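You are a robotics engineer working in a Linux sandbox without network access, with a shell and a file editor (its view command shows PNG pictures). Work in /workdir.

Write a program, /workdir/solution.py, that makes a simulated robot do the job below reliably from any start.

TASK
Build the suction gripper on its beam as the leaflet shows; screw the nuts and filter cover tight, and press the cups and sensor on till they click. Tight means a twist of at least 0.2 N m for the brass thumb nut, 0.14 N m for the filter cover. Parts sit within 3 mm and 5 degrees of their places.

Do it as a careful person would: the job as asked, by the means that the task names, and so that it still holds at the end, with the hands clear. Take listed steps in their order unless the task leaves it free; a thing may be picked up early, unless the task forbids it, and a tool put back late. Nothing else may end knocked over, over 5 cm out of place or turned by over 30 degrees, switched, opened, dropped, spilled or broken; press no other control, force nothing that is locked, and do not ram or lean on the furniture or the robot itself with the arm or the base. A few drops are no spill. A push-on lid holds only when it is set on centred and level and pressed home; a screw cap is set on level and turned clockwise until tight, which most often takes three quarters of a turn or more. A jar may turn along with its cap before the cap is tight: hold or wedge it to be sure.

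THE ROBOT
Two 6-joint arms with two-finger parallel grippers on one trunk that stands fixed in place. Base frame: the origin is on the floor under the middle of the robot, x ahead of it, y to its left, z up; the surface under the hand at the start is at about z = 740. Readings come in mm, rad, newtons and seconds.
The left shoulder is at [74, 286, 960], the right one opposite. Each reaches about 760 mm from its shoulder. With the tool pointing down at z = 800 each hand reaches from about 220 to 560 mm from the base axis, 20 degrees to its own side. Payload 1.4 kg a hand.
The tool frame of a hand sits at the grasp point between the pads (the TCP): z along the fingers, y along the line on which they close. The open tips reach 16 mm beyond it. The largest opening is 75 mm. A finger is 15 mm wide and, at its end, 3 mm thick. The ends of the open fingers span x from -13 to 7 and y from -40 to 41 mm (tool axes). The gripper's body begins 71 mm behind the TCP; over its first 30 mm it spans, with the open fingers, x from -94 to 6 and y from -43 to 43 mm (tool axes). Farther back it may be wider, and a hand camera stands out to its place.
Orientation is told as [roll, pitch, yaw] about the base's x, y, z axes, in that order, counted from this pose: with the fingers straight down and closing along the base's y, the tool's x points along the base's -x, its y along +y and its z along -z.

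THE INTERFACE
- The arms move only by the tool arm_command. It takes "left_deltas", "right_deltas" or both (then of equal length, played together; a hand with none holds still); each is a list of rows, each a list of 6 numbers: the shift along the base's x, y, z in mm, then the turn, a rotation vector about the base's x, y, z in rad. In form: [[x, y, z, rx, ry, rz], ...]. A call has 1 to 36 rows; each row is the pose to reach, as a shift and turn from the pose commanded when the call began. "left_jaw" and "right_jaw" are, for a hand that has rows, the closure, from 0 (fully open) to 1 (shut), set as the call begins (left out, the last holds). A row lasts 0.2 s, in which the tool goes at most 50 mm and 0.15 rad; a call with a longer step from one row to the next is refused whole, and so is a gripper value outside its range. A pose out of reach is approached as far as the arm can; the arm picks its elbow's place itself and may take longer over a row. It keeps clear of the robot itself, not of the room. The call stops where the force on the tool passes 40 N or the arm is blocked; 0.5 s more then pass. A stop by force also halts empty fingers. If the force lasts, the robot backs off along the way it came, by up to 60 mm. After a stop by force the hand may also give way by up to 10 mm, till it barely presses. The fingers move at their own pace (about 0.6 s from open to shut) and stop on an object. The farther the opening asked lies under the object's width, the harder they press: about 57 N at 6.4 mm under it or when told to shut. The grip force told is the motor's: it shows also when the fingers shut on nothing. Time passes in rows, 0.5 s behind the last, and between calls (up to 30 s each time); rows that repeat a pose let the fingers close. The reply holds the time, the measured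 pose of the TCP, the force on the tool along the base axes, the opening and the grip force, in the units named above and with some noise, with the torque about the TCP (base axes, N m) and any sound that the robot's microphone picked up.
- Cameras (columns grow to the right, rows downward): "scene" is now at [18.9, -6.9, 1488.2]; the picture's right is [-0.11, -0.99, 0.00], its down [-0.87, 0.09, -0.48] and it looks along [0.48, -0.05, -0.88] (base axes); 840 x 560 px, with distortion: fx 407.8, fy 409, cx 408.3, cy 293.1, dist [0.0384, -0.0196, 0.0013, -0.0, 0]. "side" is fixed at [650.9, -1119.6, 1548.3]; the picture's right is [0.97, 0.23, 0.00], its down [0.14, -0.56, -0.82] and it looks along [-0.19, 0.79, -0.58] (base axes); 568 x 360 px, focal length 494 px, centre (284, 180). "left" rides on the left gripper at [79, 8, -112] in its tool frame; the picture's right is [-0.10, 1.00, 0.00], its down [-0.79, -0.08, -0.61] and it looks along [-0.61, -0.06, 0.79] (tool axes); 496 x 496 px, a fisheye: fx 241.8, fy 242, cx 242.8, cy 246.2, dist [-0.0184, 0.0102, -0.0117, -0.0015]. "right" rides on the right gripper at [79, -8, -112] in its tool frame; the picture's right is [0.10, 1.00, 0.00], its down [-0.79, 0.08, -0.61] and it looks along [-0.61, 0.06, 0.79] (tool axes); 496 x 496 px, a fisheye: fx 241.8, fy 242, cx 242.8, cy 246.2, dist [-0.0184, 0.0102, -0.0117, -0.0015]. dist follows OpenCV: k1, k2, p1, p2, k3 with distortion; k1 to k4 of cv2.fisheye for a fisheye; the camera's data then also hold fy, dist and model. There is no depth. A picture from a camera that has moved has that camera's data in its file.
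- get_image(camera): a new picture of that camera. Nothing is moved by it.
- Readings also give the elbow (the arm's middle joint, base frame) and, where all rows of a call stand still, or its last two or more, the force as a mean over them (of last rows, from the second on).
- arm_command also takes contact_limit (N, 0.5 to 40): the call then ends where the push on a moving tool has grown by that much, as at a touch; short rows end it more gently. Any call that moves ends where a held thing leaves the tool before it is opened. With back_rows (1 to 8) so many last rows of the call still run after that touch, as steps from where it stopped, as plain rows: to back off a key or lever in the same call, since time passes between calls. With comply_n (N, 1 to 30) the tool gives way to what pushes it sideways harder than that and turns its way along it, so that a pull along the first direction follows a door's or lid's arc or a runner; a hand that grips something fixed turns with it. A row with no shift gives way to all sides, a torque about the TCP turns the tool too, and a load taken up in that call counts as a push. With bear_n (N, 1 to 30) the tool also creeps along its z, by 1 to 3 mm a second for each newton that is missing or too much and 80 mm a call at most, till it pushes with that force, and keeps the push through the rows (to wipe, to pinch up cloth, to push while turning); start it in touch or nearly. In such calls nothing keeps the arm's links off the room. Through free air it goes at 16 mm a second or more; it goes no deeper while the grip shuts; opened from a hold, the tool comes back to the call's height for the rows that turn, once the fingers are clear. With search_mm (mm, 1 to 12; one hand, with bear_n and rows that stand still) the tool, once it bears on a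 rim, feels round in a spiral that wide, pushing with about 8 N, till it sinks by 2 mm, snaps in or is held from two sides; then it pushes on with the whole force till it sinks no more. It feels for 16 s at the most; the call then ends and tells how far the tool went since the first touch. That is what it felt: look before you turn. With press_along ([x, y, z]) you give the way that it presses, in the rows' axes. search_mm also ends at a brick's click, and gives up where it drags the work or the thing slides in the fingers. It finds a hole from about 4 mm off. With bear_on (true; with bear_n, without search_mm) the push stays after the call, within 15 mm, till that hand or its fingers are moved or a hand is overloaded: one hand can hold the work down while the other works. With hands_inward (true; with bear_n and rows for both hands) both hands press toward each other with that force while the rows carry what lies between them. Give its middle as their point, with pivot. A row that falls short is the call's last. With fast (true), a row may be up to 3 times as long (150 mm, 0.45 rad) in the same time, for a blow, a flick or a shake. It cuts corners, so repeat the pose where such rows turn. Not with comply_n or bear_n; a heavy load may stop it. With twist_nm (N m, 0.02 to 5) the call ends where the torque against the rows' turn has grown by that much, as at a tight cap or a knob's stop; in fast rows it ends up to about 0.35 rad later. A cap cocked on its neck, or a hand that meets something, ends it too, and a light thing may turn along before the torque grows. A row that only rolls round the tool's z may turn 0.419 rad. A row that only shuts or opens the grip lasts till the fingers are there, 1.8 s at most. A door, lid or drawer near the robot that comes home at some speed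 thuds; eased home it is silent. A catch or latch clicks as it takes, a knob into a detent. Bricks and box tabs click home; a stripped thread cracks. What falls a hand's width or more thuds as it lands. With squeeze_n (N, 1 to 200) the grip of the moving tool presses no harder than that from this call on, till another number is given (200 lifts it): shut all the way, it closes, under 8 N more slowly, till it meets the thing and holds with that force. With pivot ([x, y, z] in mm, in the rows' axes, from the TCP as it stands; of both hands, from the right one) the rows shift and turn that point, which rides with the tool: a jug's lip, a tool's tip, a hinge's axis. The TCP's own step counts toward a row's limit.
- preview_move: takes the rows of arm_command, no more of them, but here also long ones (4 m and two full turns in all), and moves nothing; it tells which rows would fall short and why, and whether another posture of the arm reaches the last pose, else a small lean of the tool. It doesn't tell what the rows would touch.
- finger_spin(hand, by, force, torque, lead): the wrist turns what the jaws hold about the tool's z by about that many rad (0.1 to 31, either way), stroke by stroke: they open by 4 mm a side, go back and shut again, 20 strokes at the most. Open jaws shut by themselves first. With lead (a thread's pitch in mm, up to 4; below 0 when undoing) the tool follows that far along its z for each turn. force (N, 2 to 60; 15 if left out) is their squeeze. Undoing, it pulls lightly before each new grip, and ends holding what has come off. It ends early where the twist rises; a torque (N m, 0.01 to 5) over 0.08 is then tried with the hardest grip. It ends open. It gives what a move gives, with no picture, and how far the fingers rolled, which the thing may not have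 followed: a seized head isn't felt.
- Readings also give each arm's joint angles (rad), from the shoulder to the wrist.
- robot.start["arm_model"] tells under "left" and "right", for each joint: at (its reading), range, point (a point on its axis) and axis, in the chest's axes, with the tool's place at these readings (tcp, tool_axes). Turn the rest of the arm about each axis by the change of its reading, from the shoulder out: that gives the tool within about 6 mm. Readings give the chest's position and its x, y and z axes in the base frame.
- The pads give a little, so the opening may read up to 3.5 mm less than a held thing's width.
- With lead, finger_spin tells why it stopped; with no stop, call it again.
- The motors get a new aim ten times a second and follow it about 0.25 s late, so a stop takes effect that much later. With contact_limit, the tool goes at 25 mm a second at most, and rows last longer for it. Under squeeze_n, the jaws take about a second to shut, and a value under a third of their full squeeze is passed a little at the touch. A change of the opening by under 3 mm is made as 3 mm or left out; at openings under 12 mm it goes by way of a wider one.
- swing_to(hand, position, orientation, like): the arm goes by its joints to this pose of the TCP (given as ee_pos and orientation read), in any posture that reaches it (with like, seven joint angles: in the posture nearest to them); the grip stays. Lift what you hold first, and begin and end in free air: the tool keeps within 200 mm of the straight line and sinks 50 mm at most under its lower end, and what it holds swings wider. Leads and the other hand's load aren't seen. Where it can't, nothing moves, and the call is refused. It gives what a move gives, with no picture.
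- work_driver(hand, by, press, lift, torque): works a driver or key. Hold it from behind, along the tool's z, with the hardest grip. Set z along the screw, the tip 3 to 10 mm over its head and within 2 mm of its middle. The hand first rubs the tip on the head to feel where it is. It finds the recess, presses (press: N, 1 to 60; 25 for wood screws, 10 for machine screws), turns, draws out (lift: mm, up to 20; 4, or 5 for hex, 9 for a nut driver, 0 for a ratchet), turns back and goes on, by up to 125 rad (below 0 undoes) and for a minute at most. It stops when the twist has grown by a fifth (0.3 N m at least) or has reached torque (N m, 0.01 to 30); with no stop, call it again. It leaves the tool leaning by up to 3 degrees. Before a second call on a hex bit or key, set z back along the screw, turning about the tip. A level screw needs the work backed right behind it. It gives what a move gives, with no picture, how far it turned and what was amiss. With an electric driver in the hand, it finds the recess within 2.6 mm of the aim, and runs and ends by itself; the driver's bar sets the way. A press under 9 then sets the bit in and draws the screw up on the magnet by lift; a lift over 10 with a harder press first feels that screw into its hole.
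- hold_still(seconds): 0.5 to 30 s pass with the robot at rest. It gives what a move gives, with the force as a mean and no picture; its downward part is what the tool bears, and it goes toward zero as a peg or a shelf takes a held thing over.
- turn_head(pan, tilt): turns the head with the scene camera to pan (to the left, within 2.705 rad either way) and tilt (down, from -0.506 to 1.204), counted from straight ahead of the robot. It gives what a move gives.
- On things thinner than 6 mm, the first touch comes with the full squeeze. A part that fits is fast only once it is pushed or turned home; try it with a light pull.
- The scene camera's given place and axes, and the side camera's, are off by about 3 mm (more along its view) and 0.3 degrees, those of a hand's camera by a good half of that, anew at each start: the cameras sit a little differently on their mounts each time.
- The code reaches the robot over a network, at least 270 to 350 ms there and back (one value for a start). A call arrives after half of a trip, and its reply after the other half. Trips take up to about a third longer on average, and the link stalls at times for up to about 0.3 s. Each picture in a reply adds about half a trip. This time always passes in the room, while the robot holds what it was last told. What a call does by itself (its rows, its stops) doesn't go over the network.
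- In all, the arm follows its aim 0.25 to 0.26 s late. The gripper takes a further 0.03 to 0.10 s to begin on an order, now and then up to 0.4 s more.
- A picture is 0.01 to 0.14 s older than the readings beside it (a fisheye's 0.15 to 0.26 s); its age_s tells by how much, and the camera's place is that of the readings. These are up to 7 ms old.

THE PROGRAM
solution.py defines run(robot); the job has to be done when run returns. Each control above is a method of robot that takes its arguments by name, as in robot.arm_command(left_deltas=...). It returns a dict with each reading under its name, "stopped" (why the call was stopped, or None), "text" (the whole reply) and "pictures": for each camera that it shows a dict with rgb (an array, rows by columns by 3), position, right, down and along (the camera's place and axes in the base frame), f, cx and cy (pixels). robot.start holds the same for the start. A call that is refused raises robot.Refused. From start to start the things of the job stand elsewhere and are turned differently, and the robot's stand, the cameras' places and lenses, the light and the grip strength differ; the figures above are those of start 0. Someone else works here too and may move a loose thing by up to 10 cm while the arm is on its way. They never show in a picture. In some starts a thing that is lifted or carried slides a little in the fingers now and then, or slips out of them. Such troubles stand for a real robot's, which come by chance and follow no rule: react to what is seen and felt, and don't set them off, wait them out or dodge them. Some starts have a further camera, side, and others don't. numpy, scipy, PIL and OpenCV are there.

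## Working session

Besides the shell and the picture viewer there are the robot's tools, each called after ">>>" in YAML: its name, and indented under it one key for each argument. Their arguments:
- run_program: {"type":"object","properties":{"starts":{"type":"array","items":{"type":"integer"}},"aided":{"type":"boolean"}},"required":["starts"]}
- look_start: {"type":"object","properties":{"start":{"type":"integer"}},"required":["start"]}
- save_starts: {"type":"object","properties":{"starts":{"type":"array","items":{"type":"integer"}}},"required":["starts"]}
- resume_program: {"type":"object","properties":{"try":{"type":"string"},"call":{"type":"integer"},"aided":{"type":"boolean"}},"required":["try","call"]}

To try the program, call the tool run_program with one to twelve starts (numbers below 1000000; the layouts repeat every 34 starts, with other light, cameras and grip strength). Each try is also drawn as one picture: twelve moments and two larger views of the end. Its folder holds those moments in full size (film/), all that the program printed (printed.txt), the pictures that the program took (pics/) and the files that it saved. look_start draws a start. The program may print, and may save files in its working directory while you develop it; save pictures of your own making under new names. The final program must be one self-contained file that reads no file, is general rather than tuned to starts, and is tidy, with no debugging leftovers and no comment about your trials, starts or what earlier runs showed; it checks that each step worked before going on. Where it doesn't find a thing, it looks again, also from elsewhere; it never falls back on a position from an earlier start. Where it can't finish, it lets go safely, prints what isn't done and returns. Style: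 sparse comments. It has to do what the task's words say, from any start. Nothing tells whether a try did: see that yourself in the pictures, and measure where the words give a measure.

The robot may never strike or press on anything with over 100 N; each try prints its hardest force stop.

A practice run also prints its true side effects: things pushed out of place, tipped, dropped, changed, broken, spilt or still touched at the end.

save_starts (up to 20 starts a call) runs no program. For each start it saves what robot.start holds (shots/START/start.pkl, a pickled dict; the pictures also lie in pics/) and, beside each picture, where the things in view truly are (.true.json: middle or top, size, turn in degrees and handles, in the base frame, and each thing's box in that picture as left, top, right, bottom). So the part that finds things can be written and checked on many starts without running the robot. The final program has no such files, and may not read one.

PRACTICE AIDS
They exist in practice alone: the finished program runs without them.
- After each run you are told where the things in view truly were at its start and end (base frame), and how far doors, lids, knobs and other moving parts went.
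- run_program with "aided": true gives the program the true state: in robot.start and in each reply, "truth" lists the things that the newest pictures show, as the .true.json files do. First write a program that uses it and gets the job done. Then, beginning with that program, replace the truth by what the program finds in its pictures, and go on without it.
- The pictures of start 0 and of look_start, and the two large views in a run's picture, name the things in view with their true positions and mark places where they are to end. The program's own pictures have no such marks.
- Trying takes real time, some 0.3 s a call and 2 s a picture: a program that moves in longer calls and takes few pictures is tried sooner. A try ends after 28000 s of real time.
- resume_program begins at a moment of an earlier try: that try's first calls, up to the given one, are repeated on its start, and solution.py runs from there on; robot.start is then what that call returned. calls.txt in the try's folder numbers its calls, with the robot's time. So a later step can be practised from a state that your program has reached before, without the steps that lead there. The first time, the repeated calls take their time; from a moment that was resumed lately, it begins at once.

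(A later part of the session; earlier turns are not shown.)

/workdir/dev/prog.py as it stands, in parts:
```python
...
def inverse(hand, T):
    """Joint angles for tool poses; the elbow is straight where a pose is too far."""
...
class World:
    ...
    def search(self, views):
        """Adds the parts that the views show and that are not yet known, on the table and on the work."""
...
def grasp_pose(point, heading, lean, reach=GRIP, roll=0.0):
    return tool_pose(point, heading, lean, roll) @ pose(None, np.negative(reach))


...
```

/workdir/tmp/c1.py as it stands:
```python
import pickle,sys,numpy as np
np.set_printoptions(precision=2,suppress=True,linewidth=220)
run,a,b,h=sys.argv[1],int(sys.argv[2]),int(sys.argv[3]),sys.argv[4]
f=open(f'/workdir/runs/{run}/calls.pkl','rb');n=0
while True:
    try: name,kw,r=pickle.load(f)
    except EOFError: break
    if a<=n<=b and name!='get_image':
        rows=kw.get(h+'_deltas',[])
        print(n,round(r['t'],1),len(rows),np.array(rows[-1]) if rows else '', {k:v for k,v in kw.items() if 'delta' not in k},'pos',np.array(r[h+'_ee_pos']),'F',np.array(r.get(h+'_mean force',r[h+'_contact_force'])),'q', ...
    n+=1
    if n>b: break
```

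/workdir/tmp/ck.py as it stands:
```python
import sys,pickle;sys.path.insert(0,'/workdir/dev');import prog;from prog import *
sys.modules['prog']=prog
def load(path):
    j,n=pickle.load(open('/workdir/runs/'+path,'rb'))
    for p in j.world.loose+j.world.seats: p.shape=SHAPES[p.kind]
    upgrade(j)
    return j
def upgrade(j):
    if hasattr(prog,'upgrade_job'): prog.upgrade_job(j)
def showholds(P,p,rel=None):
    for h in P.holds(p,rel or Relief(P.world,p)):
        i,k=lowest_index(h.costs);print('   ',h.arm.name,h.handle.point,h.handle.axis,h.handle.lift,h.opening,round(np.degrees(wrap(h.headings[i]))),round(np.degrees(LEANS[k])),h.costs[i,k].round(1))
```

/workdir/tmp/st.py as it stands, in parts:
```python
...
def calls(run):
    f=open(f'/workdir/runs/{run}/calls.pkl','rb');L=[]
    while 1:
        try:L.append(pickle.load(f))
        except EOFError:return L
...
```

```bash
cd /workdir; cat > tmp/cg.py <<'EOF'
import glob,sys,pickle,numpy as np
for d in sorted(glob.glob(f'/workdir/runs/{sys.argv[1]}')):
    f=open(d+'/calls.pkl','rb');out=[];n=0;last=None
    while True:
        try: name,kw,r=pickle.load(f)
        except Exception: break
        for h in('left','right'):
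            j=kw.get(h+'_jaw')
            if j is not None and abs(j-(1-20.5/75))<1e-3:
                out.append(('|' if 'squeeze_n' in kw else '')+f"{h[0]}{r[h+'_opening']:.1f}/{r[h+'_grip_force']:.1f}")
    print(d.split('/')[-1],' '.join(out))
EOF
python3 tmp/cg.py "048_*"
cat > tmp/q1.py <<'EOF'
from ck import *
for lean in(15,20,25,30,35,40):
    print(lean,inverse('right',grasp_pose((594,-163,827),rad(15),rad(lean))).round(2),inverse('right',grasp_pose((594,-163,840),rad(15),rad(lean))).round(2))
EOF
cd tmp; python3 q1.py
```

```text
048_start35 |l20.3/1.0 |l20.8/0.6 l20.8/0.5 l21.6/0.0 l20.8/2.4 |r20.5/1.3 |r21.6/0.1 r20.8/0.2 r20.5/2.9 |r20.0/1.0 |l20.3/1.2 |r20.3/1.7 |l20.5/1.0 |l21.6/0.0 l20.8/1.2 l20.8/1.0 l21.6/0.1 |l20.8/0.5 l20.8/0.1 l20.8/0.4 l20.8/0.0 |r20.3/1.3
048_start38 |r20.4/1.5 |l20.4/0.9 |l20.4/1.7 |r20.6/1.4 |r20.4/1.8 |l18.9/3.4 |l18.9/3.3 l18.9/3.4 l20.4/1.3 |r20.8/1.2 r21.6/0.0 r20.8/1.0 r20.2/0.6 |l18.9/3.0 l18.9/2.9 l21.0/1.2 l20.2/0.5 |r18.9/3.1 r18.9/3.2 r18.9/3.2 r18.9/3.5 |r20.4/1.7 |r20.4/1.4
048_start47 |r20.2/1.3 |r20.4/2.4 |l20.6/1.5 |r20.4/0.3 |l20.2/1.2 |r20.4/2.1 |r20.4/1.9 |l20.2/1.1 |r20.4/1.0 |l20.4/1.5 |l20.4/1.9
048_start52 |r20.7/0.7 |r18.9/3.2 r18.6/3.3 r20.2/0.4 |l20.7/0.9 |l21.6/0.0 l20.7/1.4 |l20.9/0.1 l20.9/0.2 l20.9/0.9 l21.6/0.0 |l20.2/1.4 |r19.1/3.3 r20.2/1.9 r20.2/1.9 |r20.5/0.2 |l20.2/1.3 |r20.7/1.5 |l20.7/1.0 |r20.5/1.3 |r20.5/1.5 |r19.1/3.8 |r19.1/3.5 r20.5/1.4 r20.5/1.5 |l19.1/2.9 |l19.3/3.5 l20.7/1.3 l20.7/1.8 |l19.1/3.2 l20.2/1.3 |r20.7/1.1 |l19.3/3.4 l20.7/1.3 l20.7/1.6 |l19.1/2.9 l20.2/1.4 l20.2/1.0
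048_start54 |l20.5/2.0 |l19.1/3.3 l20.3/1.4 |r20.2/1.6 |r20.2/1.0 |l20.3/1.7 |l19.1/3.2 l20.3/1.5 |r20.5/1.2 |r20.5/1.2 |r20.5/0.8 |l20.5/1.8 |r20.5/1.8 |r20.5/1.8 |r19.1/4.1 r19.1/2.8 r20.3/1.6
048_start60 |l20.4/1.1 |r19.2/3.1 r20.4/1.3 |l21.6/0.1 l20.8/1.4 l20.8/0.2 l20.8/0.1 |r18.8/3.5 r19.2/3.1 r20.4/0.9 |l18.8/3.8 l18.8/3.1 l18.8/3.6 l18.8/3.2 |l20.4/1.3 |l20.4/1.2 |l20.4/1.9 |l20.4/1.4 |r20.4/1.4 |r18.8/2.6 r18.8/3.0 r18.8/2.7 r20.4/0.8
048_start61 |r20.5/1.4 |l20.5/1.0 |l20.5/1.3
048_start67 |l20.2/0.7 |l20.5/1.7 |r20.5/0.3 |r18.9/3.4 r20.2/1.3 |l20.5/0.3 |l20.5/1.0 |l20.5/0.5 |r20.5/1.6 |l20.5/0.9 |l20.5/2.1 |r18.9/3.1 r18.9/2.6 r20.2/1.4 |r20.8/0.6 r20.8/0.3 r21.1/0.1 r21.1/0.0 |r20.8/0.4 r21.6/0.1 r20.8/0.6 r21.1/0.8
048_start70 |r20.5/0.8 |r19.1/3.4 r20.2/0.8 r20.2/1.1
048_start78 |r20.3/0.7 |r20.9/1.2 r20.9/0.8 r21.1/0.5 r21.1/0.1 |r20.9/0.7 r20.9/0.2 r20.9/0.1 r21.1/0.1 |l20.5/1.6 |l20.5/1.5 |r20.2/1.1 |r20.3/2.2 |r18.9/3.7 |r18.9/4.4 r19.3/2.7 r20.5/1.3 |r18.9/3.6 r19.1/2.8 r20.3/1.6 |r20.2/1.4 |r20.3/1.4 |l20.2/0.8 |r20.5/1.3 |r20.5/1.6 |l20.3/0.8
048_start79 |r20.4/1.0 |l20.6/1.8 |l20.4/0.9 |l20.4/1.3 |l21.0/0.1 l20.4/1.8 |r20.6/1.0 |l21.6/0.1 l20.2/0.9 |r19.0/3.3 r18.8/3.3 r18.8/3.1 r18.8/3.4 |r20.6/0.8 |l20.6/0.3 |r20.2/1.0 |r20.4/1.3 |r20.4/1.1
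048_start91 |r20.7/3.2 |r20.4/1.1 |r20.4/1.3 |l19.2/2.6 l20.7/1.3 l20.7/1.1 |r20.4/0.7 |r20.7/0.7 |l18.9/3.6 l18.9/2.9 l18.9/2.9 l18.9/3.5 |l20.4/1.6 |l20.4/1.7 |r20.4/0.7 |r20.7/0.3 |l20.4/1.1
15 [ 0.25  1.34  0.24  1.3   1.57 -0.01] [ 0.25  1.32  0.24  1.32  1.57 -0.01]
20 [ 0.25  1.11  0.71  0.97  1.57 -0.01] [ 0.25  1.11  0.65  1.03  1.57 -0.01]
25 [ 0.25  0.97  0.99  0.74  1.57 -0.01] [ 0.25  0.96  0.96  0.79  1.57 -0.01]
30 [ 0.25  0.87  1.2   0.55  1.56 -0.01] [ 0.25  0.86  1.17  0.59  1.56 -0.01]
35 [ 0.25  0.8   1.37  0.36  1.56 -0.01] [ 0.25  0.78  1.34  0.4   1.56 -0.01]
40 [ 0.25  0.74  1.51  0.19  1.56 -0.01] [ 0.25  0.72  1.49  0.23  1.56 -0.01]
```

```bash
cd /workdir; awk '($1>=742 && $1<=800) || ($1>=884 && $1<=935)' runs/048_start67/log.txt | grep -v " look \|search" | cut -c1-200
```

```text
 742 1820.0   held cup 0.65 86 [-0.81 -0.27  0.94  0.03  0.11 -0.  ] 20.8 range -1.57 -0.7
 742 1820.0   slid? 0.65 86 [-0.63 -0.16  0.81 -0.29  1.05 -0.01]
 742 1820.0   pin 0.5 20 [0.12 0.21 0.09]
 742 1820.0 hover [0. 0.] [0.42 0.27] [ 1.76  0.3  12.27] [0.76 0.91] []
 744 1822.5   held cup 0.65 78 [-1.1  -0.35  1.27  0.01  0.17 -0.  ] 20.8 range -2.01 -0.71
 744 1822.5   slid? 0.65 79 [-1.66 -0.5   1.71 -0.11  0.97 -0.02]
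 744 1822.5   pin 0.0 0 [0. 0. 0.]
 744 1822.5 TAP [0. 0.] [0.42 0.27] [0.02 0.31 5.86] 5.88 [1.73 0.89] []
 746 1824.8   held cup 0.63 77 [-1.13 -0.36  1.27  0.03 -0.08  0.  ] 20.8 range -2.03 -0.71
 746 1824.8   slid? 0.64 79 [-0.35 -0.05  0.59  0.3  -1.28  0.02]
 746 1824.8   pin 0.0 0 [0. 0. 0.]
 746 1824.8 TAP [0. 0.] [0.42 0.27] [-0.64  0.3   3.5 ] 2.78 [1.93 0.9 ] []
 750 1831.0   measure cup 0.89 66 [-0.09  0.38  1.22 -0.94 -0.06  0.  ]
 750 1831.0 checkpoint cpu 56
 750 1831.0 press cup right [15. 30.]
 757 1843.0 above [-0.04 -0.15 25.35] 1.22
 758 1844.7 touch [-0.12 -0.16 23.68]
 759 1847.9   force 19 0.1 [ 3.19 -1.52 -5.59] [-0.73 -0.01  1.4 ]
 760 1851.3   force 23 0.1 [ 3.92 -1.68 -4.37] [-0.87  0.64  0.7 ]
 761 1854.6   force 25 0.25 [ 4.3  -2.08 -6.33] [-0.48  0.13  3.2 ]
 762 1858.2   force 28 0 [ 4.05 -2.09 -8.03] [-0.7   0.49  3.1 ]
 763 1861.5   force 28 0.35 [ 5.52 -2.03 -6.3 ] [-1.32  0.87 -0.1 ]
 764 1864.8   force 32 0.15 [ 4.17 -2.08 -6.68] [ 3.05 -0.18  1.3 ]
 767 1868.5   measure cup 0.89 95 [ 0.14  0.16  1.91 -0.26  0.04  0.  ]
 767 1868.5 pressed False 1.91 []
 773 1884.0 examine cup 0.87 [-0.01  0.3   2.04 -0.63 -0.17 -0.  ]
 773 1884.0 TROUBLE Trouble('the cup did not click') 
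 775 1888.3 checkpoint cpu 57
 775 1888.3 press cup right [75. 30.]
 781 1902.7 above [-0.42 -0.34 27.64] 2.04
 782 1904.3 touch [-0.73  0.28 24.8 ]
 783 1907.6   force 19 0.1 [-0.79 -3.14 -5.08] [-0.56 -0.98  3.  ]
 784 1910.8   force 23 0.1 [ 0.52 -3.74 -5.85] [0.   1.14 0.6 ]
 785 1914.1   force 25 0.25 [ 0.31 -7.32 -5.91] [-0.82  0.71  2.4 ]
 786 1917.4   force 28 0 [ 0.16 -7.34 -6.82] [ 0.78 -1.34  2.4 ]
 787 1920.7   force 28 0.35 [ 1.05 -9.9  -7.16] [-0.11 -0.34  3.2 ]
 790 1924.4   measure cup 0.87 88 [-0.04  0.16  1.9  -0.08  0.21  0.  ]
 790 1924.4 pressed False 1.9 []
 796 1938.2 examine cup 0.92 [-0.09  0.43  1.38 -0.02  0.2   0.  ]
 796 1938.2 TROUBLE Trouble('the cup did not click') 
 798 1942.6 checkpoint cpu 58
 798 1942.6 press cup right [-45.  30.]
 884 2150.2 checkpoint cpu 62
 884 2150.2 press cup left [-82.5  55. ]
 890 2168.3 above [-1.32  0.05 26.45] 2.22
 891 2169.9 touch [-2.07 -1.09 21.32]
 892 2173.6   force 19 0.1 [-0.4   1.5  -2.45] [3.07 1.8  2.8 ]
 893 2177.9   force 23 0.1 [-0.41  1.49 -3.03] [1.07 0.46 3.2 ]
 894 2182.2   force 25 0.25 [ 0.32  2.49 -2.72] [0.93 0.17 2.5 ]
 895 2184.8    ! stopped=stopped in row 9 (left hand): the arm was blocked (hand on something outside); the commanded pose is now the measured one stopped in row 9 (left hand)=the arm was blocked (han
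 896 2186.3   force 28 0 [-2.26 -1.19  0.11] [-3.74 -3.38 -0.04]
 897 2188.9    ! stopped=stopped in row 10 (left hand): the arm was blocked (hand on something outside); the commanded pose is now the measured one stopped in row 10 (left hand)=the arm was blocked (h
 898 2190.4   force 28 0.35 [ 0.53  7.74 -4.6 ] [4.15 4.16 2.35]
 899 2192.9    ! stopped=stopped in row 9 (left hand): the arm was blocked (hand on something outside); the commanded pose is now the measured one stopped in row 9 (left hand)=the arm was blocked (han
 900 2194.4   force 32 0.15 [ 1.94  4.02 -2.43] [-1.3  -0.92  1.93]
 903 2198.1   measure cup 0.8 75 [-0.13 -0.04  2.3   0.02 -0.63 -0.  ]
 903 2198.1 pressed False 2.3 []
 904 2204.6   aim lost [-23.99   6.27  42.81 -21.   -24.52   9.08] [-1. -1.  1.  1.  1.  1.] [-1.   0.2 -0.9]
 912 2228.9 examine cup 0.87 [ 0.18  0.72  2.27  0.28 -0.5   0.  ]
 912 2228.9 TROUBLE Trouble('the cup did not click') 
 914 2233.6 checkpoint cpu 64
 914 2233.6 press cup right [-30.  55.]
 918 2246.2 above [ 2.11  0.51 28.19] 2.27
 919 2247.9 touch [ 1.55 -1.02 23.01]
 920 2251.1   force 19 0.1 [ 0.77  1.56 -3.13] [0.16 0.32 2.2 ]
 921 2254.4   force 23 0.1 [ 0.64  1.33 -4.02] [0.74 1.12 2.6 ]
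 922 2257.7   force 25 0.25 [ 1.28  2.47 -3.9 ] [0.26 0.15 1.2 ]
 923 2261.3   force 28 0 [ 0.8   1.82 -4.54] [0.02 2.56 3.2 ]
 924 2264.6    ! heard=snap
 924 2264.6   force 28 0.35 [ 3.03  5.36 -4.16] [0.37 0.56 0.7 ]
 927 2268.3   measure cup 0.85 70 [ 0.12  0.09  0.74  0.33  0.88 -0.  ]
 927 2268.3 pressed True 0.74 []
 927 2268.3 checkpoint cpu 64
 927 2268.3 =====   0.1 cup       at [ 351. -187.] tilt 0 right h((0, 0, 13), None, 0) o39 pick(30,20) -> SEAT [499. -75.] (30,20)
 930 2276.8   refit cup 0.7 84 [-0.03  1.09  0.09 -0.   -0.    0.  ] [ 350.88 -187.49  751.52]
 932 2279.6   refit cup 0.61 95 [ 0.12 -0.45 -0.04  0.   -0.   -0.  ] [ 350.84 -186.4   751.62]
```

```bash
cd /workdir; cat > tmp/ps.py <<'EOF'
import glob,sys,re,numpy as np
for f in sorted(glob.glob(f'/workdir/runs/{sys.argv[1]}/log.txt')):
    L=open(f).read().splitlines();print(f.split('/')[-2]);seat=None;cur=None
    for l in L:
        m=re.search(r'SEAT \[\s*(\S+)\s+(\S+?)\]',l)
        if m: seat=(m[1],m[2])
        if ' press cup' in l or ' press sensor' in l: cur=[l.split()[0],seat,re.sub(r'\s+',' ',l.split('press ')[1])];n=0;first=None
        if cur and ' above ' in l: cur.append('h0=%.1f'%float(l.split()[-1]))
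        if cur and ' touch ' in l: cur.append(re.sub(r'\s+',' ',l.split('touch ')[1]))
        if cur and '  force ' in l:
            n+=1;last=re.sub(r'\s+',' ',l.split('force ')[1]).split('] [')[0]+']';first=first or last
        if cur and ' pressed ' in l:
            if n>int(sys.argv[2]): print('  ',*cur,'n',n,first,'..',last,l.split()[3])
            cur=None
EOF
python3 tmp/ps.py "048_*" 0 | cut -c1-200
```

```text
048_start35
   805 ('648.', '166.') cup left [-15. 40.] h0=1.5 [-1.48 0.11 19.41] n 1 19 0.1 [ 3.1 1.03 -3. ] .. 19 0.1 [ 3.1 1.03 -3. ] True
   845 ('648.', '-111.') cup right [15. 40.] h0=1.7 [-0.03 0.45 20.26] n 1 19 0.1 [-2.65 -0.18 -1.83] .. 19 0.1 [-2.65 -0.18 -1.83] True
   1108 ('648.', '74.') cup left [-22.5 45. ] h0=1.4 [-1.35 -0.09 20.85] n 3 19 0.1 [ 2.78 0.09 -1.87] .. 25 0.25 [ 4.58 1.11 -4.9 ] True
   1199 ('536.', '-111.') cup right [22.5 30. ] h0=2.9 [-0.49 -0.16 23.89] n 2 19 0.1 [-6.92 0.04 -3.68] .. 23 0.1 [-7.29 0.12 -4.23] True
   1247 ('536.', '166.') cup left [-15. 30.] h0=2.9 [-0.49 1.17 22.61] n 4 19 0.1 [-4.33 1.06 -3.09] .. 28 0 [-5.78 1.09 -4.53] True
   1329 ('536.', '74.') cup left [-22.5 30. ] h0=2.7 [-1.34 0.07 21.56] n 2 19 0.1 [-4.52 -0.06 -2.56] .. 23 0.1 [-5.26 -0.4 -3.67] True
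   1378 ('536.', '-18.') cup right [30. 30.] h0=2.8 [-0.66 0.37 23.07] n 2 19 0.1 [-5.52 0.57 -4.69] .. 23 0.1 [-7.06 0.53 -4.85] True
048_start38
   816 ('594.', '-162.') cup right [15. 30.] h0=2.0 [-0.41 0.02 26.01] n 2 19 0.1 [ 1.31 -0.02 -5.17] .. 23 0.1 [ 1.37 -0.02 -6.64] True
   871 ('593.', '114.') cup left [-22.5 30. ] h0=1.1 [ 0.56 -0.19 24.2 ] n 6 19 0.1 [ 1.45 0.11 -4.12] .. 32 0.15 [ 3.18 0.5 -6.85] False
   893 ('593.', '114.') cup left [30. 40.] h0=2.5 [-1.43 0.85 22.76] n 2 19 0.1 [ 1.85 -0.41 -2.41] .. 23 0.1 [-0.06 1.42 -1.7 ] True
   985 ('594.', '-71.') cup right [22.5 35. ] h0=1.7 [ 0.2 -0.28 22.64] n 1 19 0.1 [ 1.17 0.01 -5.82] .. 19 0.1 [ 1.17 0.01 -5.82] True
   1027 ('593.', '22.') cup left [-30. 40.] h0=1.3 [ 0.25 -0.38 22.21] n 2 19 0.1 [ 0.94 0.06 -2.6 ] .. 23 0.1 [ 1.76 1.09 -4.66] True
   1151 ('481.', '-163.') cup right [15. 30.] h0=2.8 [-0.32 0. 23.89] n 6 19 0.1 [-4.66 1.07 -4.1 ] .. 32 0.15 [-6.73 2.45 -4.85] False
   1174 ('481.', '-163.') cup left [-45. 45.] h0=3.8 [-2.08 0.69 24.45] n 4 19 0.1 [ 0.27 -0.27 -3.2 ] .. 28 0 [-1.21 -4.01 -8.78] True
   1227 ('482.', '-71.') cup right [30. 30.] h0=3.0 [-0.82 0.03 24.37] n 2 19 0.1 [-5.86 0.18 -3.68] .. 23 0.1 [-7.5 0.34 -5.85] True
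048_start47
   800 ('650.', '168.') cup left [-15. 40.] h0=1.4 [-0.18 0.32 20.42] n 1 19 0.1 [ 2.79 0.49 -3.58] .. 19 0.1 [ 2.79 0.49 -3.58] True
   849 ('651.', '-110.') cup right [15. 45.] h0=2.0 [-1.07 -0.2 19.07] n 5 19 0.1 [ 3.19 0.16 -2.26] .. 28 0.35 [ 5.6 -0.32 -4.35] True
   1088 ('538.', '-110.') cup right [22.5 30. ] h0=3.1 [ 0.21 0.44 24.2 ] n 1 19 0.1 [-7.54 0.18 -4.77] .. 19 0.1 [-7.54 0.18 -4.77] True
   1120 ('538.', '168.') cup left [-15. 30.] h0=2.4 [-1.16 -0.29 21.68] n 1 19 0.1 [-5.12 0.04 -3.77] .. 19 0.1 [-5.12 0.04 -3.77] True
   1160 ('538.', '-17.') cup right [30. 30.] h0=2.3 [-0.31 0.02 24.2 ] n 1 19 0.1 [-7.33 -0.07 -5.9 ] .. 19 0.1 [-7.33 -0.07 -5.9 ] True
   1233 ('538.', '75.') cup left [-22.5 30. ] h0=2.0 [-2.24 0.52 21.56] n 2 19 0.1 [-4.42 0.22 -2.92] .. 23 0.1 [-4.45 -0.59 -2.94] True
048_start52
   977 ('645.', '-114.') cup right [15. 40.] h0=1.6 [ 0.16 0.09 20.61] n 1 19 0.1 [ 2.18 -0.25 -4.02] .. 19 0.1 [ 2.18 -0.25 -4.02] True
   1034 ('644.', '71.') cup left [-22.5 45. ] h0=1.8 [-0.71 1.64 20.5 ] n 2 19 0.1 [ 1.43 0.76 -4.04] .. 23 0.1 [ 2.14 0.78 -6.73] True
   1212 ('644.', '163.') cup left [30. 50.] h0=1.4 [-3.01 1.1 22.45] n 1 19 0.1 [-3.65 0.15 -2.61] .. 19 0.1 [-3.65 0.15 -2.61] True
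   1287 ('645.', '-21.') cup right [22.5 50. ] h0=1.9 [-0.77 -0.43 18.06] n 4 19 0.1 [ 2.38 0.12 -2.47] .. 28 0 [ 2.57 -0.14 -4.22] True
   1349 ('532.', '163.') cup left [-15. 30.] h0=1.9 [-0.22 0.17 23.26] n 1 19 0.1 [-3.93 0.07 -3.42] .. 19 0.1 [-3.93 0.07 -3.42] True
   1401 ('533.', '-114.') cup right [22.5 30. ] h0=3.2 [ 0.38 -0.6 25.04] n 6 19 0.1 [2.38 1.54 0.11] .. 32 0.15 [-7.44 7.68 -6.34] False
   1426 ('533.', '-114.') cup left [-37.5 45. ] h0=3.6 [-2.1 -0.1 21.1] n 1 19 0.1 [-2.45 -0.81 -4.08] .. 19 0.1 [-2.45 -0.81 -4.08] True
   1508 ('532.', '-22.') cup right [30. 30.] h0=2.8 [ 1.93 -0.77 26.84] n 3 19 0.1 [-3.15 0. -5.76] .. 25 0.25 [-9. 1.59 -8.47] False
   1534 ('532.', '-22.') cup left [-37.5 35. ] h0=3.2 [-2.07 0.04 26.45] n 3 19 0.1 [-3.47 -0.22 -2.94] .. 25 0.25 [-11.93 -0.83 -5.77] False
   1580 ('532.', '-22.') cup right [-22.5 40. ] h0=2.7 [-2.93 -1.88 26.27] n 1 19 0.1 [-14.4 -15.07 -27.29] .. 19 0.1 [-14.4 -15.07 -27.29] False
   1692 ('532.', '70.') cup left [-22.5 30. ] h0=2.8 [-1.16 0.04 21.46] n 1 19 0.1 [-3.16 0.19 -1.75] .. 19 0.1 [-3.16 0.19 -1.75] True
   1878 ('532.', '-22.') cup left [ 7.5 40. ] h0=2.5 [ 0.1 0.81 23.93] n 1 19 0.1 [-3.44 0.87 -4.84] .. 19 0.1 [-3.44 0.87 -4.84] True
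048_start54
   761 ('499.', '168.') cup left [-15. 30.] h0=1.3 [-1.26 0.01 22.06] n 2 19 0.1 [ 0.87 1.24 -2.62] .. 23 0.1 [ 1.35 1.22 -4.54] True
   864 ('499.', '-109.') cup right [22.5 30. ] h0=1.9 [-1.15 0.1 22.77] n 2 19 0.1 [ 1.85 -0.74 -4.49] .. 23 0.1 [ 2.36 -0.75 -5.78] True
   908 ('499.', '75.') cup left [-30. 30.] h0=0.6 [-1.02 -0.04 22.7 ] n 2 19 0.1 [ 0.57 1.66 -3.34] .. 23 0.1 [ 0.61 2.21 -5.01] True
   951 ('499.', '-17.') cup left [-37.5 30. ] h0=2.1 [-0.76 -0.12 20.45] n 2 19 0.1 [ 0.34 0.26 -3.2 ] .. 23 0.1 [ 0.06 1.53 -4.21] True
   1036 ('386.', '-110.') cup right [30. 30.] h0=3.0 [-0.92 -0.01 23.45] n 2 19 0.1 [-4.92 0.11 -3.29] .. 23 0.1 [-6.09 0.31 -4.95] True
   1079 ('386.', '168.') cup left [-22.5 30. ] h0=2.3 [-1.88 -0.27 21.29] n 2 19 0.1 [-5.23 -1.14 -2.87] .. 23 0.1 [-6.11 -1.15 -3.97] True
   1114 ('386.', '75.') cup left [-37.5 30. ] h0=2.4 [-2.46 -0.26 21.14] n 2 19 0.1 [-3.22 -1.06 -2.03] .. 23 0.1 [-4.49 -1.28 -3.27] True
   1181 ('386.', '-17.') cup left [-45. 30.] h0=2.4 [-1.87 -0.06 21.56] n 2 19 0.1 [-4.19 -1.29 -3.63] .. 23 0.1 [-4.32 -1.84 -4.05] True
048_start60
   825 ('604.', '-157.') cup right [15. 30.] h0=2.5 [-1.25 0.04 22.22] n 2 19 0.1 [ 1.28 -0.02 -3.1 ] .. 23 0.1 [ 2.34 -0.48 -4.43] True
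   900 ('605.', '120.') cup left [-15. 35.] h0=1.1 [-0.23 0.4 21.53] n 1 19 0.1 [ 1.39 0.24 -3.13] .. 19 0.1 [ 1.39 0.24 -3.13] True
   944 ('605.', '-64.') cup right [22.5 35. ] h0=1.9 [-0.85 -0.07 21.77] n 2 19 0.1 [ 1.9 -0.44 -2.9 ] .. 23 0.1 [ 1.81 -1.16 -5.47] True
   1003 ('605.', '28.') cup left [-30. 40.] h0=2.1 [-0.74 0.01 21.07] n 5 19 0.1 [ 1.37 0.05 -3.27] .. 28 0.35 [ 3.68 -1.01 -5.17] True
   1091 ('493.', '28.') cup right [37.5 30. ] h0=1.6 [-0.31 -0.48 22.21] n 1 19 0.1 [-4.23 2.03 -4.04] .. 19 0.1 [-4.23 2.03 -4.04] True
   1141 ('493.', '121.') cup left [-22.5 30. ] h0=3.1 [-0.89 0.11 22.74] n 2 19 0.1 [-5.22 -1.14 -3.37] .. 23 0.1 [-4.98 -1.15 -3.82] True
   1182 ('492.', '-64.') cup right [30. 30.] h0=2.8 [-0.17 0.55 24.33] n 1 19 0.1 [-6.55 0.49 -4.94] .. 19 0.1 [-6.55 0.49 -4.94] True
   1245 ('492.', '-157.') cup right [15. 30.] h0=2.8 [-0.43 0.88 23.77] n 1 19 0.1 [-5.96 -0.25 -4.01] .. 19 0.1 [-5.96 -0.25 -4.01] True
048_start61
048_start67
   750 ('499.', '-167.') cup right [15. 30.] h0=1.2 [-0.12 -0.16 23.68] n 6 19 0.1 [ 3.19 -1.52 -5.59] .. 32 0.15 [ 4.17 -2.08 -6.68] False
   775 ('499.', '-167.') cup right [75. 30.] h0=2.0 [-0.73 0.28 24.8 ] n 5 19 0.1 [-0.79 -3.14 -5.08] .. 28 0.35 [ 1.05 -9.9 -7.16] False
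   798 ('499.', '-167.') cup right [-45. 30.] h0=1.4 [ 1.99 0. 25.47] n 6 19 0.1 [ 2.44 3.84 -5.91] .. 32 0.15 [ 3.51 5.51 -7.75] False
   826 ('499.', '-167.') cup left [-45. 45.] h0=1.7 [-3.93 0.07 21.22] n 6 19 0.1 [ 2.41 1.25 -2.54] .. 32 0.15 [ 5.72 4.4 -5.73] False
   858 ('499.', '-167.') cup right [30. 55.] h0=2.3 [-0.13 -0.1 23.04] n 6 19 0.1 [-0.4 -1.51 -4.21] .. 32 0.15 [ 1.54 -1.83 -4.76] False
   884 ('499.', '-167.') cup left [-82.5 55. ] h0=2.2 [-2.07 -1.09 21.32] n 6 19 0.1 [-0.4 1.5 -2.45] .. 32 0.15 [ 1.94 4.02 -2.43] False
   914 ('499.', '-167.') cup right [-30. 55.] h0=2.3 [ 1.55 -1.02 23.01] n 5 19 0.1 [ 0.77 1.56 -3.13] .. 28 0.35 [ 3.03 5.36 -4.16] True
   963 ('499.', '-75.') cup right [30. 30.] h0=1.9 [-1.21 0.58 22.65] n 2 19 0.1 [ 2.54 -1.15 -3.5 ] .. 23 0.1 [ 2.53 -2.06 -5.44] True
   1026 ('499.', '110.') cup left [-22.5 30. ] h0=1.6 [-2.43 -0.32 22.46] n 2 19 0.1 [ 2.13 0.79 -2.77] .. 23 0.1 [ 2.77 3.13 -4.64] True
   1074 ('499.', '18.') cup right [37.5 30. ] h0=1.5 [ 2.11 -0.21 25.42] n 4 19 0.1 [ 3.65 -4.37 -2.01] .. 28 0 [ 7.31 -7.99 -5.05] False
   1102 ('499.', '18.') cup left [-30. 30.] h0=2.0 [-2.4 -0.75 21.76] n 2 19 0.1 [ 1.01 -0.06 -2.78] .. 23 0.1 [ 1.21 0.44 -4.55] True
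   1159 ('387.', '18.') cup right [45. 30.] h0=2.8 [-0.57 0.34 22.63] n 6 19 0.1 [-1.7 0.12 -3.02] .. 32 0.15 [-3.35 2. -4.74] False
   1182 ('387.', '18.') cup left [-37.5 30. ] h0=2.9 [-2.66 -0.45 21.54] n 2 19 0.1 [-6.01 -2.49 -4.22] .. 23 0.1 [-5.63 -2.61 -4.22] True
   1227 ('387.', '110.') cup left [-30. 30.] h0=2.2 [-0.03 0.04 22.98] n 1 19 0.1 [-5.94 -0.71 -4.3 ] .. 19 0.1 [-5.94 -0.71 -4.3 ] True
   1402 ('387.', '-167.') cup right [22.5 30. ] h0=2.6 [-0.6 -0.61 23.99] n 2 19 0.1 [-5.65 0.09 -3.57] .. 23 0.1 [-5.78 0.09 -4.11] True
048_start70
048_start78
   776 ('509.', '113.') cup left [-22.5 30. ] h0=1.4 [-0.34 -0.06 23.15] n 6 19 0.1 [ 0.1 -0. -5.15] .. 32 0.15 [ 1.43 0.04 -5.88] False
   819 ('509.', '113.') cup left [-82.5 30. ] h0=2.2 [ 5.35 -0.84 25.92] n 2 19 0.1 [ 4.61 3.65 -4.26] .. 23 0.1 [ 6.79 -2.39 -9.96] False
   925 ('506.', '-165.') cup right [15. 30.] h0=1.9 [ 0.54 0.37 22.92] n 2 19 0.1 [-0.7 -0.03 -4.34] .. 23 0.1 [-0.34 -0.01 -5.15] True
   962 ('507.', '-72.') cup right [30. 30.] h0=1.8 [-1.9 0.51 21.33] n 2 19 0.1 [ 1.99 -0.17 -2.59] .. 23 0.1 [ 2.18 -0.9 -4.26] True
   1051 ('508.', '20.') cup right [37.5 30. ] h0=1.7 [-0.96 0.43 22.33] n 2 19 0.1 [ 1.04 -1.29 -3.99] .. 23 0.1 [ 1.8 -1.61 -4.86] True
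   1155 ('394.', '-164.') cup right [22.5 30. ] h0=3.0 [-0.7 0.35 23.86] n 2 19 0.1 [-7.09 0.88 -4.23] .. 23 0.1 [-7.75 1.25 -5.86] True
   1191 ('396.', '21.') cup right [45. 30.] h0=2.8 [-0.35 -0.13 23.44] n 2 19 0.1 [-5.06 0.78 -3.78] .. 23 0.1 [-5.9 1.34 -4.81] True
   1243 ('395.', '-71.') cup left [-45. 30.] h0=2.0 [-1.66 -0.38 22.5 ] n 1 19 0.1 [-4.8 -1.78 -4.65] .. 19 0.1 [-4.8 -1.78 -4.65] True
   1338 ('396.', '114.') cup left [-30. 30.] h0=3.0 [-1.26 -0.17 22.38] n 2 19 0.1 [-5.67 -1.24 -3.49] .. 23 0.1 [-6.54 -1.59 -5.01] True
048_start79
   723 ('553.', '170.') cup left [-15. 30.] h0=1.4 [-1.18 -0.45 22.28] n 6 19 0.1 [ 1.22 -0.01 -4.19] .. 32 0.15 [ 3.74 -0.03 -5.86] False
   748 ('553.', '170.') cup left [45. 30.] h0=2.2 [ 4.75 0.09 27.31] n 3 19 0.1 [ 6.08 -4.16 -5.5 ] .. 25 0.25 [ 11.94 -5.5 -20.41] True
   802 ('553.', '-107.') cup right [22.5 30. ] h0=2.1 [-1.26 0.02 21.67] n 1 19 0.1 [ 1.88 -0.02 -4.54] .. 19 0.1 [ 1.88 -0.02 -4.54] True
   837 ('553.', '78.') cup left [-22.5 30. ] h0=1.1 [-1.26 -0.31 22.05] n 1 19 0.1 [ 2.4 1.52 -4.17] .. 19 0.1 [ 2.4 1.52 -4.17] True
   881 ('553.', '-15.') cup right [30. 30.] h0=1.9 [-0.85 0.72 22.06] n 2 19 0.1 [ 0.38 0. -3.77] .. 23 0.1 [ 1.09 0.01 -5.52] True
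   923 ('441.', '-15.') cup right [37.5 30. ] h0=2.8 [-1.79 0.81 23. ] n 6 19 0.1 [-4.3 2. -3.74] .. 32 0.15 [-5.39 3.94 -5.96] False
   946 ('441.', '-15.') cup left [-37.5 30. ] h0=3.1 [-2.82 0.52 22.19] n 2 19 0.1 [-3.89 -1.12 -3.08] .. 23 0.1 [-4.45 -1.83 -4.97] True
   983 ('441.', '170.') cup left [-22.5 30. ] h0=2.6 [-1.25 -0.18 22.26] n 2 19 0.1 [-4.89 -0.33 -2.77] .. 23 0.1 [-5.39 -0.73 -4.27] True
   1050 ('441.', '78.') cup right [45. 30.] h0=2.0 [-0.07 0.05 23.49] n 1 19 0.1 [-5.6 0.37 -3.78] .. 19 0.1 [-5.6 0.37 -3.78] True
   1083 ('441.', '-107.') cup left [-45. 30.] h0=2.8 [-0.33 0.54 23.46] n 3 19 0.1 [-1.23 -0. -1.82] .. 25 0.25 [-5.11 -1.99 -5.31] True
048_start91
   879 ('645.', '120.') cup left [-15. 40.] h0=1.5 [ 0.21 0. 23.51] n 2 19 0.1 [-1.91 0.08 -2.99] .. 23 0.1 [ 0.59 -0.03 -5.47] True
   940 ('645.', '-157.') cup right [15. 40.] h0=1.8 [-0.14 -0.35 21.26] n 2 19 0.1 [ 1.77 -0.05 -2.64] .. 23 0.1 [ 2.64 -0.08 -5.3 ] True
   999 ('645.', '-65.') cup right [22.5 45. ] h0=1.6 [-0.5 0.37 21.92] n 2 19 0.1 [ 1.44 -0.04 -3.55] .. 23 0.1 [ 1.96 -0.66 -6.58] True
   1077 ('645.', '27.') cup left [-22.5 50. ] h0=1.4 [-1.48 0.06 21.14] n 5 19 0.1 [ 2.11 -0.13 -1.97] .. 28 0.35 [ 5.25 2.26 -6.75] True
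   1132 ('533.', '120.') cup left [-22.5 30. ] h0=2.1 [-0.55 0.03 22.89] n 3 19 0.1 [ 0.6 0.02 -0.59] .. 25 0.25 [-5.94 -1.5 -4.24] True
   1175 ('533.', '-157.') cup right [15. 30.] h0=3.1 [-2.13 -0.15 23.38] n 1 19 0.1 [-6.03 0.22 -4.61] .. 19 0.1 [-6.03 0.22 -4.61] True
   1214 ('533.', '-65.') cup right [30. 30.] h0=2.5 [-0.99 -0.08 23.06] n 1 19 0.1 [-4.43 0.34 -3.03] .. 19 0.1 [-4.43 0.34 -3.03] True
   1251 ('533.', '27.') cup left [-30. 30.] h0=3.0 [-1.2 0.61 23.93] n 1 19 0.1 [-3.24 -0.6 -3.62] .. 19 0.1 [-3.24 -0.6 -3.62] True
```

```bash
cd /workdir; for d in runs/048_*; do echo "== $d $(tail -1 $d/printed.txt | cut -c1-40)"; grep -E "TROUBLE|heard=thud|left the tool" $d/log.txt | sed -E 's/Trouble\(//; s/ +/ /g; s/! stopped=.*left the tool.*/LEFT THE TOOL/' | awk '{k=$0; sub(/^ *[0-9]+ [0-9.]+ /,"",k); if (k!=last) printf "%s %s; ", $1, k; last=k}' | sed 's/TROUBLE //g; s/Moved(//g; s/the //g' | cut -c1-900; echo; done
```

```text
== runs/048_start35 The suction gripper is built.
477 LEFT THE TOOL; 1026 'right hand is held down') ; 1044 'left hand is held down') ; 1277 'cup is not in fingers') ; 1537 'sensor is not where it was') ; 

== runs/048_start38 Not done: cup, cup, filter, cover, senso
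124 LEFT THE TOOL; 456 'nut is not where it was') ; 634 LEFT THE TOOL; 732 'cup has shifted in fingers') ; 735 'cup is not in fingers') ; 840 LEFT THE TOOL; 891 'cup did not click') ; 908 'a part nearby has been moved') ; 1119 ! heard=thud; 1120 'cup is not in fingers') ; 1172 'cup did not click') ; 1238 'cup is not where it was') ; 1265 'a part nearby has been moved') ; 1267 'cup is not where it was') ; 

== runs/048_start47 The suction gripper is built.
145 LEFT THE TOOL; 149 'nut is not in fingers') ; 916 'left hand is held down') ; 994 'right hand is held down') ; 1013 'left hand is held down') ; 1034 'right hand is held down') ; 1178 LEFT THE TOOL; 

== runs/048_start52 The suction gripper is built.
307 LEFT THE TOOL; 518 'nut does not sit on its seat') ; 903 'cup has turned in fingers') ; 915 'cup is not where it was') ; 1094 'cup has turned in fingers') ; 1122 'cup has shifted in fingers') ; 1125 'cup is not in fingers') ; 1210 'left hand is held down') ; 1241 LEFT THE TOOL; 1424 'cup did not click') ; 1463 ! heard=thud; 1465 'cup is not in fingers') ; 1482 LEFT THE TOOL; 1532 'cup did not click') ; 1574 'right hand is held down') ; 1603 'cup does not sit on its seat') ; 1616 LEFT THE TOOL; 1726 'cup is not where it was') ; 1745 LEFT THE TOOL; 

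== runs/048_start54 The suction gripper is built.
516 'nut is not where it was') ; 572 'fingers did not take nut') ; 576 'nut is not where it was') ; 595 'nut has turned in fingers') ; 826 'cup has slid off its pin') ; 994 'cup has turned in fingers') ; 1012 LEFT THE TOOL; 1130 'a part nearby has been moved') ; 

== runs/048_start60 The suction gripper is built.
741 'nut is not tight') ; 781 LEFT THE TOOL; 

== runs/048_start61 Not done: nut, cup, cup, cup, cup, cup, 
173 LEFT THE TOOL; 561 'cross arm was in doubt') ; 564 'nut is not in fingers') ; 588 ! heard=thud, thud, thud; 630 'no nut was found') ; 

== runs/048_start67 Not done: cup, filter, cover, sensor
468 LEFT THE TOOL; 773 'cup did not click') ; 803 LEFT THE TOOL; 824 'cup did not click') ; 982 LEFT THE TOOL; 1100 'cup did not click') ; 1206 LEFT THE TOOL; 1263 'cup has slid off its pin') ; 1292 'cup is not in fingers') ; 1412 'cup is not where it was') ; 1568 'no cup was found') ; 1634 'cup is not where it was') ; 1712 'no cup was found') ; 1784 'cup is not where it was') ; 1862 'no cup was found') ; 2078 'cup is not where it was') ; 

== runs/048_start70 Not done: nut, cup, cup, cup, cup, cup, 
220 LEFT THE TOOL; 450 'nut is not where it was') ; 614 'hand does not get to nut') ; 679 'nut does not sit on its seat') ; 881 'left hand met something') ; 948 'hand does not get to nut') ; 952 'left hand is held down') ; 958 'left hand met something') ; 972 'hand does not get to nut') ; 996 'left hand met something') ; 1008 'nut is not where it was') ; 

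== runs/048_start78 The suction gripper is built.
101 'cup is not in fingers') ; 532 'no room for fingers at nut') ; 537 'right arm fell short') ; 551 'left arm fell short') ; 565 'right arm fell short') ; 579 'left arm fell short') ; 585 'right arm fell short') ; 592 'left arm fell short') ; 744 LEFT THE TOOL; 796 'cup did not click') ; 817 'right hand is held down') ; 844 'cup did not click') ; 860 'left hand is held down') ; 862 LEFT THE TOOL; 1098 'cup has slid off its pin') ; 1266 'hand does not get to cup') ; 1272 'right arm fell short') ; 1303 LEFT THE TOOL; 1406 'right hand met something') ; 1528 'hand does not get to sensor') ; 1534 'sensor is not where it was') ; 1560 'sensor lies other way up') ; 1581 'hand does not get to sensor') ; 

== runs/048_start79 The suction gripper is built.
209 LEFT THE TOOL; 746 'cup did not click') ; 754 LEFT THE TOOL; 944 'cup did not click') ; 1067 LEFT THE TOOL; 

== runs/048_start91 The suction gripper is built.
81 'nut is not where it was') ; 158 'a part nearby has been moved') ; 218 LEFT THE TOOL; 
```

View /workdir/runs/048_start38/film.png

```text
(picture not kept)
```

```bash
cd /workdir; awk '($1>=905 && $1<=925)' runs/048_start47/log.txt | grep -v " look \|search" | cut -c1-200;  python3 tmp/c1.py 048_start47 910 920 left 2>&1 | cut -c1-220; awk '($1>=985 && $1<=1016)' runs/048_start47/log.txt | grep -v " look \|search" | cut -c1-200; python3 tmp/c1.py 048_start47 991 998 right 2>&1 | cut -c1-220
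```

```text
 907 2295.8 above [ 0.32 -0.16 26.33] 1.29
 908 2297.6 touch [-0.8  -0.19 20.82]
 909 2301.3   force 19 0.1 [ 2.49  0.08 -3.09] [0.52 0.32 3.6 ]
 910 2305.3   force 23 0.1 [ 3.47  0.12 -3.2 ] [2.82 0.52 3.1 ]
 911 2309.0   force 25 0.25 [ 3.21  0.36 -3.37] [-2.86  0.11  1.8 ]
 912 2312.1    ! stopped=stopped in row 11 (left hand): the arm was blocked (hand on something outside); the commanded pose is now the measured one stopped in row 11 (left hand)=the arm was blocked (h
 913 2313.6   force 28 0 [ 2.43  0.33 -3.19] [-3.55 -0.37  1.78]
 914 2316.4    ! stopped=stopped in row 9 (left hand): the arm was blocked (hand on something outside); the commanded pose is now the measured one heard=snap stopped in row 9 (left hand)=the arm was b
 915 2318.0   force 28 0.35 [ 4.78  3.36 -5.88] [ 0.51 -0.4   3.5 ]
 916 2320.3 TROUBLE Trouble('the left hand is held down') 
 918 2324.1 checkpoint cpu 84
 918 2324.1 =====   4.3 cup       at [ 487. -257.] tilt 0 right h((0, 0, 13), None, 0) o39 pick(7,50) -> SEAT [651. -17.] (22,50)
 921 2333.6   refit cup 0.84 91 [-0.06  0.83  0.31  0.   -0.    0.  ] [ 487.07 -257.21  751.53]
 923 2336.5   refit cup 0.78 68 [ 0.18  2.11  0.4  -0.   -0.   -0.  ] [ 487.01 -256.37  751.84]
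 923 2336.5    absent? cup [ 378.52 -297.61  751.76] 0.27 57.0 1.0
 924 2339.3 at grasp [-0.69 -0.63  0.09 -0.06 -0.14  0.09]
 925 2341.4 closed 20.4 2.1 [([484.0, -256.0, 752.0], 4, 167.0, [740.0, 764.0])]
910 2305.3 15 [-1.53  0.73 -2.96  0.    0.01  0.  ] {} pos [645.6  72.1 848.5] F [ 2.8 -0.6  3.1] q [0.363, 0.99, 1.054, 0.293, 1.545, 0.009] None
911 2309.0 14 [ 1.42  0.77  0.23  0.   -0.01  0.  ] {} pos [645.9  73.4 848. ] F [-2.6  1.2  1.8] q [0.361, 0.99, 1.054, 0.297, 1.546, 0.009] None
912 2312.1 18 [-5.06 -0.1  -5.22  0.    0.02 -0.  ] {} pos [645.2  72.7 848.3] F [-2.3  1.2  1.1] q [0.363, 0.983, 1.072, 0.276, 1.546, 0.009] stopped in row 11 (left hand): the arm was blocked (hand on something outside
913 2313.6 3 [-1.7  -0.63  6.98  0.01  0.01 -0.01] {} pos [644.9  71.8 850.6] F [-3.42  1.02  1.78] q [0.365, 0.981, 1.065, 0.29, 1.546, 0.009] None
914 2316.4 17 [ -7.04   6.11 -18.53   0.02   0.04   0.01] {} pos [648.5  76.7 845. ] F [-3.6  2.   4.7] q [0.36, 1.007, 1.03, 0.311, 1.562, 0.009] stopped in row 9 (left hand): the arm was blocked (hand on something outs
915 2318.0 3 [-4.41 -4.46 10.33 -0.01 -0.01 -0.02] {} pos [647.7  73.5 847.2] F [ 0.32 -0.56  3.5 ] q [0.363, 1.004, 1.028, 0.312, 1.557, 0.007] None
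916 2320.3 7 [ 5.16  0.6  16.12  0.01 -0.01  0.01] {} pos [643.4  75.7 853. ] F [ 0.9 -0.9 -0.5] q [0.363, 1.0, 0.991, 0.384, 1.559, 0.007] None
917 2321.6 2 [ -4.14   1.96 -13.5    0.01   0.03  -0.  ] {} pos [642.8  75.7 852.4] F [-3.5  0.7  0.1] q [0.365, 1.002, 0.993, 0.384, 1.559, 0.007] None
918 2324.1 8 [-0.8  -0.07 29.37 -0.    0.    0.  ] {} pos [638.5  77.2 868.7] F [ 3.5 -0.9  0.2] q [0.363, 0.997, 0.922, 0.494, 1.559, 0.007] None
919 2329.7 20 [-376.12  254.29   89.34    0.13    0.67    0.37] {} pos [265.  330.6 963.5] F [ 0.7 -0.4  0.8] q [-0.126, -0.145, 2.016, 1.199, 1.569, -0.113] None
920 2333.6 0  {'right_jaw': 0.4826666666666667} pos [265.  330.6 963.5] F [ 0.1 -0.3  0. ] q [-0.126, -0.145, 2.016, 1.199, 1.569, -0.113] None
 985 2432.8 above [ 0.72 -0.09 27.31] 2.03
 986 2434.5 touch [-0.03 -0.13 24.86]
 987 2438.2   force 19 0.1 [-1.72 -0.1  -3.45] [ 0.37 -0.15  0.9 ]
 988 2442.4   force 23 0.1 [ 0.4   0.02 -5.48] [-1.57  0.65  1.9 ]
 989 2446.7   force 25 0.25 [ 2.94 -0.44 -7.37] [0.49 0.66 2.5 ]
 990 2451.4   force 28 0 [ 2.49 -0.47 -7.48] [ 0.59 -0.67  2.  ]
 991 2455.7   force 28 0.35 [ 3.02 -1.15 -6.87] [-2.43  0.67  1.5 ]
 992 2458.6    ! stopped=stopped in row 10 (right hand): the arm was blocked (hand on something outside); the commanded pose is now the measured one stopped in row 10 (right hand)=the arm was blocked 
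 993 2460.1   force 32 0.15 [-3.61 -2.87 -3.79] [-6.73 -0.24  0.59]
 994 2462.4 TROUBLE Trouble('the right hand is held down') 
 996 2466.2 checkpoint cpu 90
 996 2466.2 press cup left [-30.  55.]
 997 2471.3   aim lost [ -6.31  38.1   59.72 -33.07  13.35  -8.56] [-1. -1.  1.  1.  1. -1.] [-0.7 -0.5  0.3]
1004 2486.7 above [-1.56  0.29 28.1 ] 2.03
1005 2488.5 touch [-2.8   0.25 21.61]
1006 2492.8   force 19 0.1 [ 1.29  2.09 -2.96] [-0.2  -1.49  2.6 ]
1007 2497.4   force 23 0.1 [ 1.17  3.35 -3.75] [-0.23 -1.04  3.1 ]
1008 2501.8   force 25 0.25 [ 1.54  5.16 -5.12] [ 0.4  -1.37  1.2 ]
1009 2504.7    ! stopped=stopped in row 10 (left hand): the arm was blocked (hand on something outside); the commanded pose is now the measured one stopped in row 10 (left hand)=the arm was blocked (h
1010 2506.2   force 28 0 [0.08 5.15 0.68] [-6.76 -0.18  0.56]
1011 2509.1    ! stopped=stopped in row 9 (left hand): the arm was blocked (hand on something outside); the commanded pose is now the measured one stopped in row 9 (left hand)=the arm was blocked (han
1012 2510.6   force 28 0.35 [ 8.26  7.96 -4.56] [ 4.22 -0.21  1.39]
1013 2513.1 TROUBLE Trouble('the left hand is held down') 
1015 2516.8 checkpoint cpu 91
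1015 2516.8 press cup right [60. 60.]
991 2455.7 17 [ 5.28 -1.31  4.29  0.   -0.02 -0.01] {} pos [644.7 -20.8 851. ] F [-2.5 -0.3  1.5] q [0.447, 1.0, 1.093, 0.134, 1.599, 0.094] None
992 2458.6 20 [-4.58 -0.32 -5.76 -0.01  0.02  0.  ] {} pos [642.9 -23.2 850.4] F [-4.6 -1.8  0.6] q [0.447, 0.984, 1.133, 0.101, 1.606, 0.093] stopped in row 10 (right hand): the arm was blocked (hand on something outsid
993 2460.1 3 [-5.95  5.86  7.5   0.01  0.03  0.02] {} pos [638.3 -21.6 855.1] F [-6.16 -2.73  0.59] q [0.45, 0.984, 1.084, 0.19, 1.6, 0.094] None
994 2462.4 7 [-1.5  -3.92 18.33 -0.02  0.01 -0.01] {} pos [632.  -24.6 859. ] F [-1.3 -0.6  1. ] q [0.45, 0.983, 1.042, 0.283, 1.602, 0.094] None
995 2463.8 2 [ -6.17  -3.16 -16.77  -0.02   0.04   0.  ] {} pos [630.3 -25.5 857.5] F [-4.8 -2.9 -0.4] q [0.45, 0.984, 1.04, 0.293, 1.602, 0.094] None
996 2466.2 8 [-1.63 -0.64 29.14 -0.    0.01 -0.  ] {} pos [622.4 -29.7 869. ] F [-1.4 -1.6 -0.1] q [0.45, 0.979, 0.969, 0.429, 1.602, 0.093] None
997 2471.3 21 [-362.92 -305.42   85.12   -0.14    0.7    -0.37] {} pos [ 260.5 -333.8  953.6] F [-0.7 -0.5  0.3] q [-0.161, -0.138, 2.049, 1.178, 1.55, -0.108] None
998 2473.7 7 [ 9.05  5.17 21.24  0.01 -0.07  0.  ] {} pos [ 269.  -329.2  973.4] F [-0.4  0.  -1.1] q [-0.15, -0.168, 1.99, 1.21, 1.531, -0.098] None
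```

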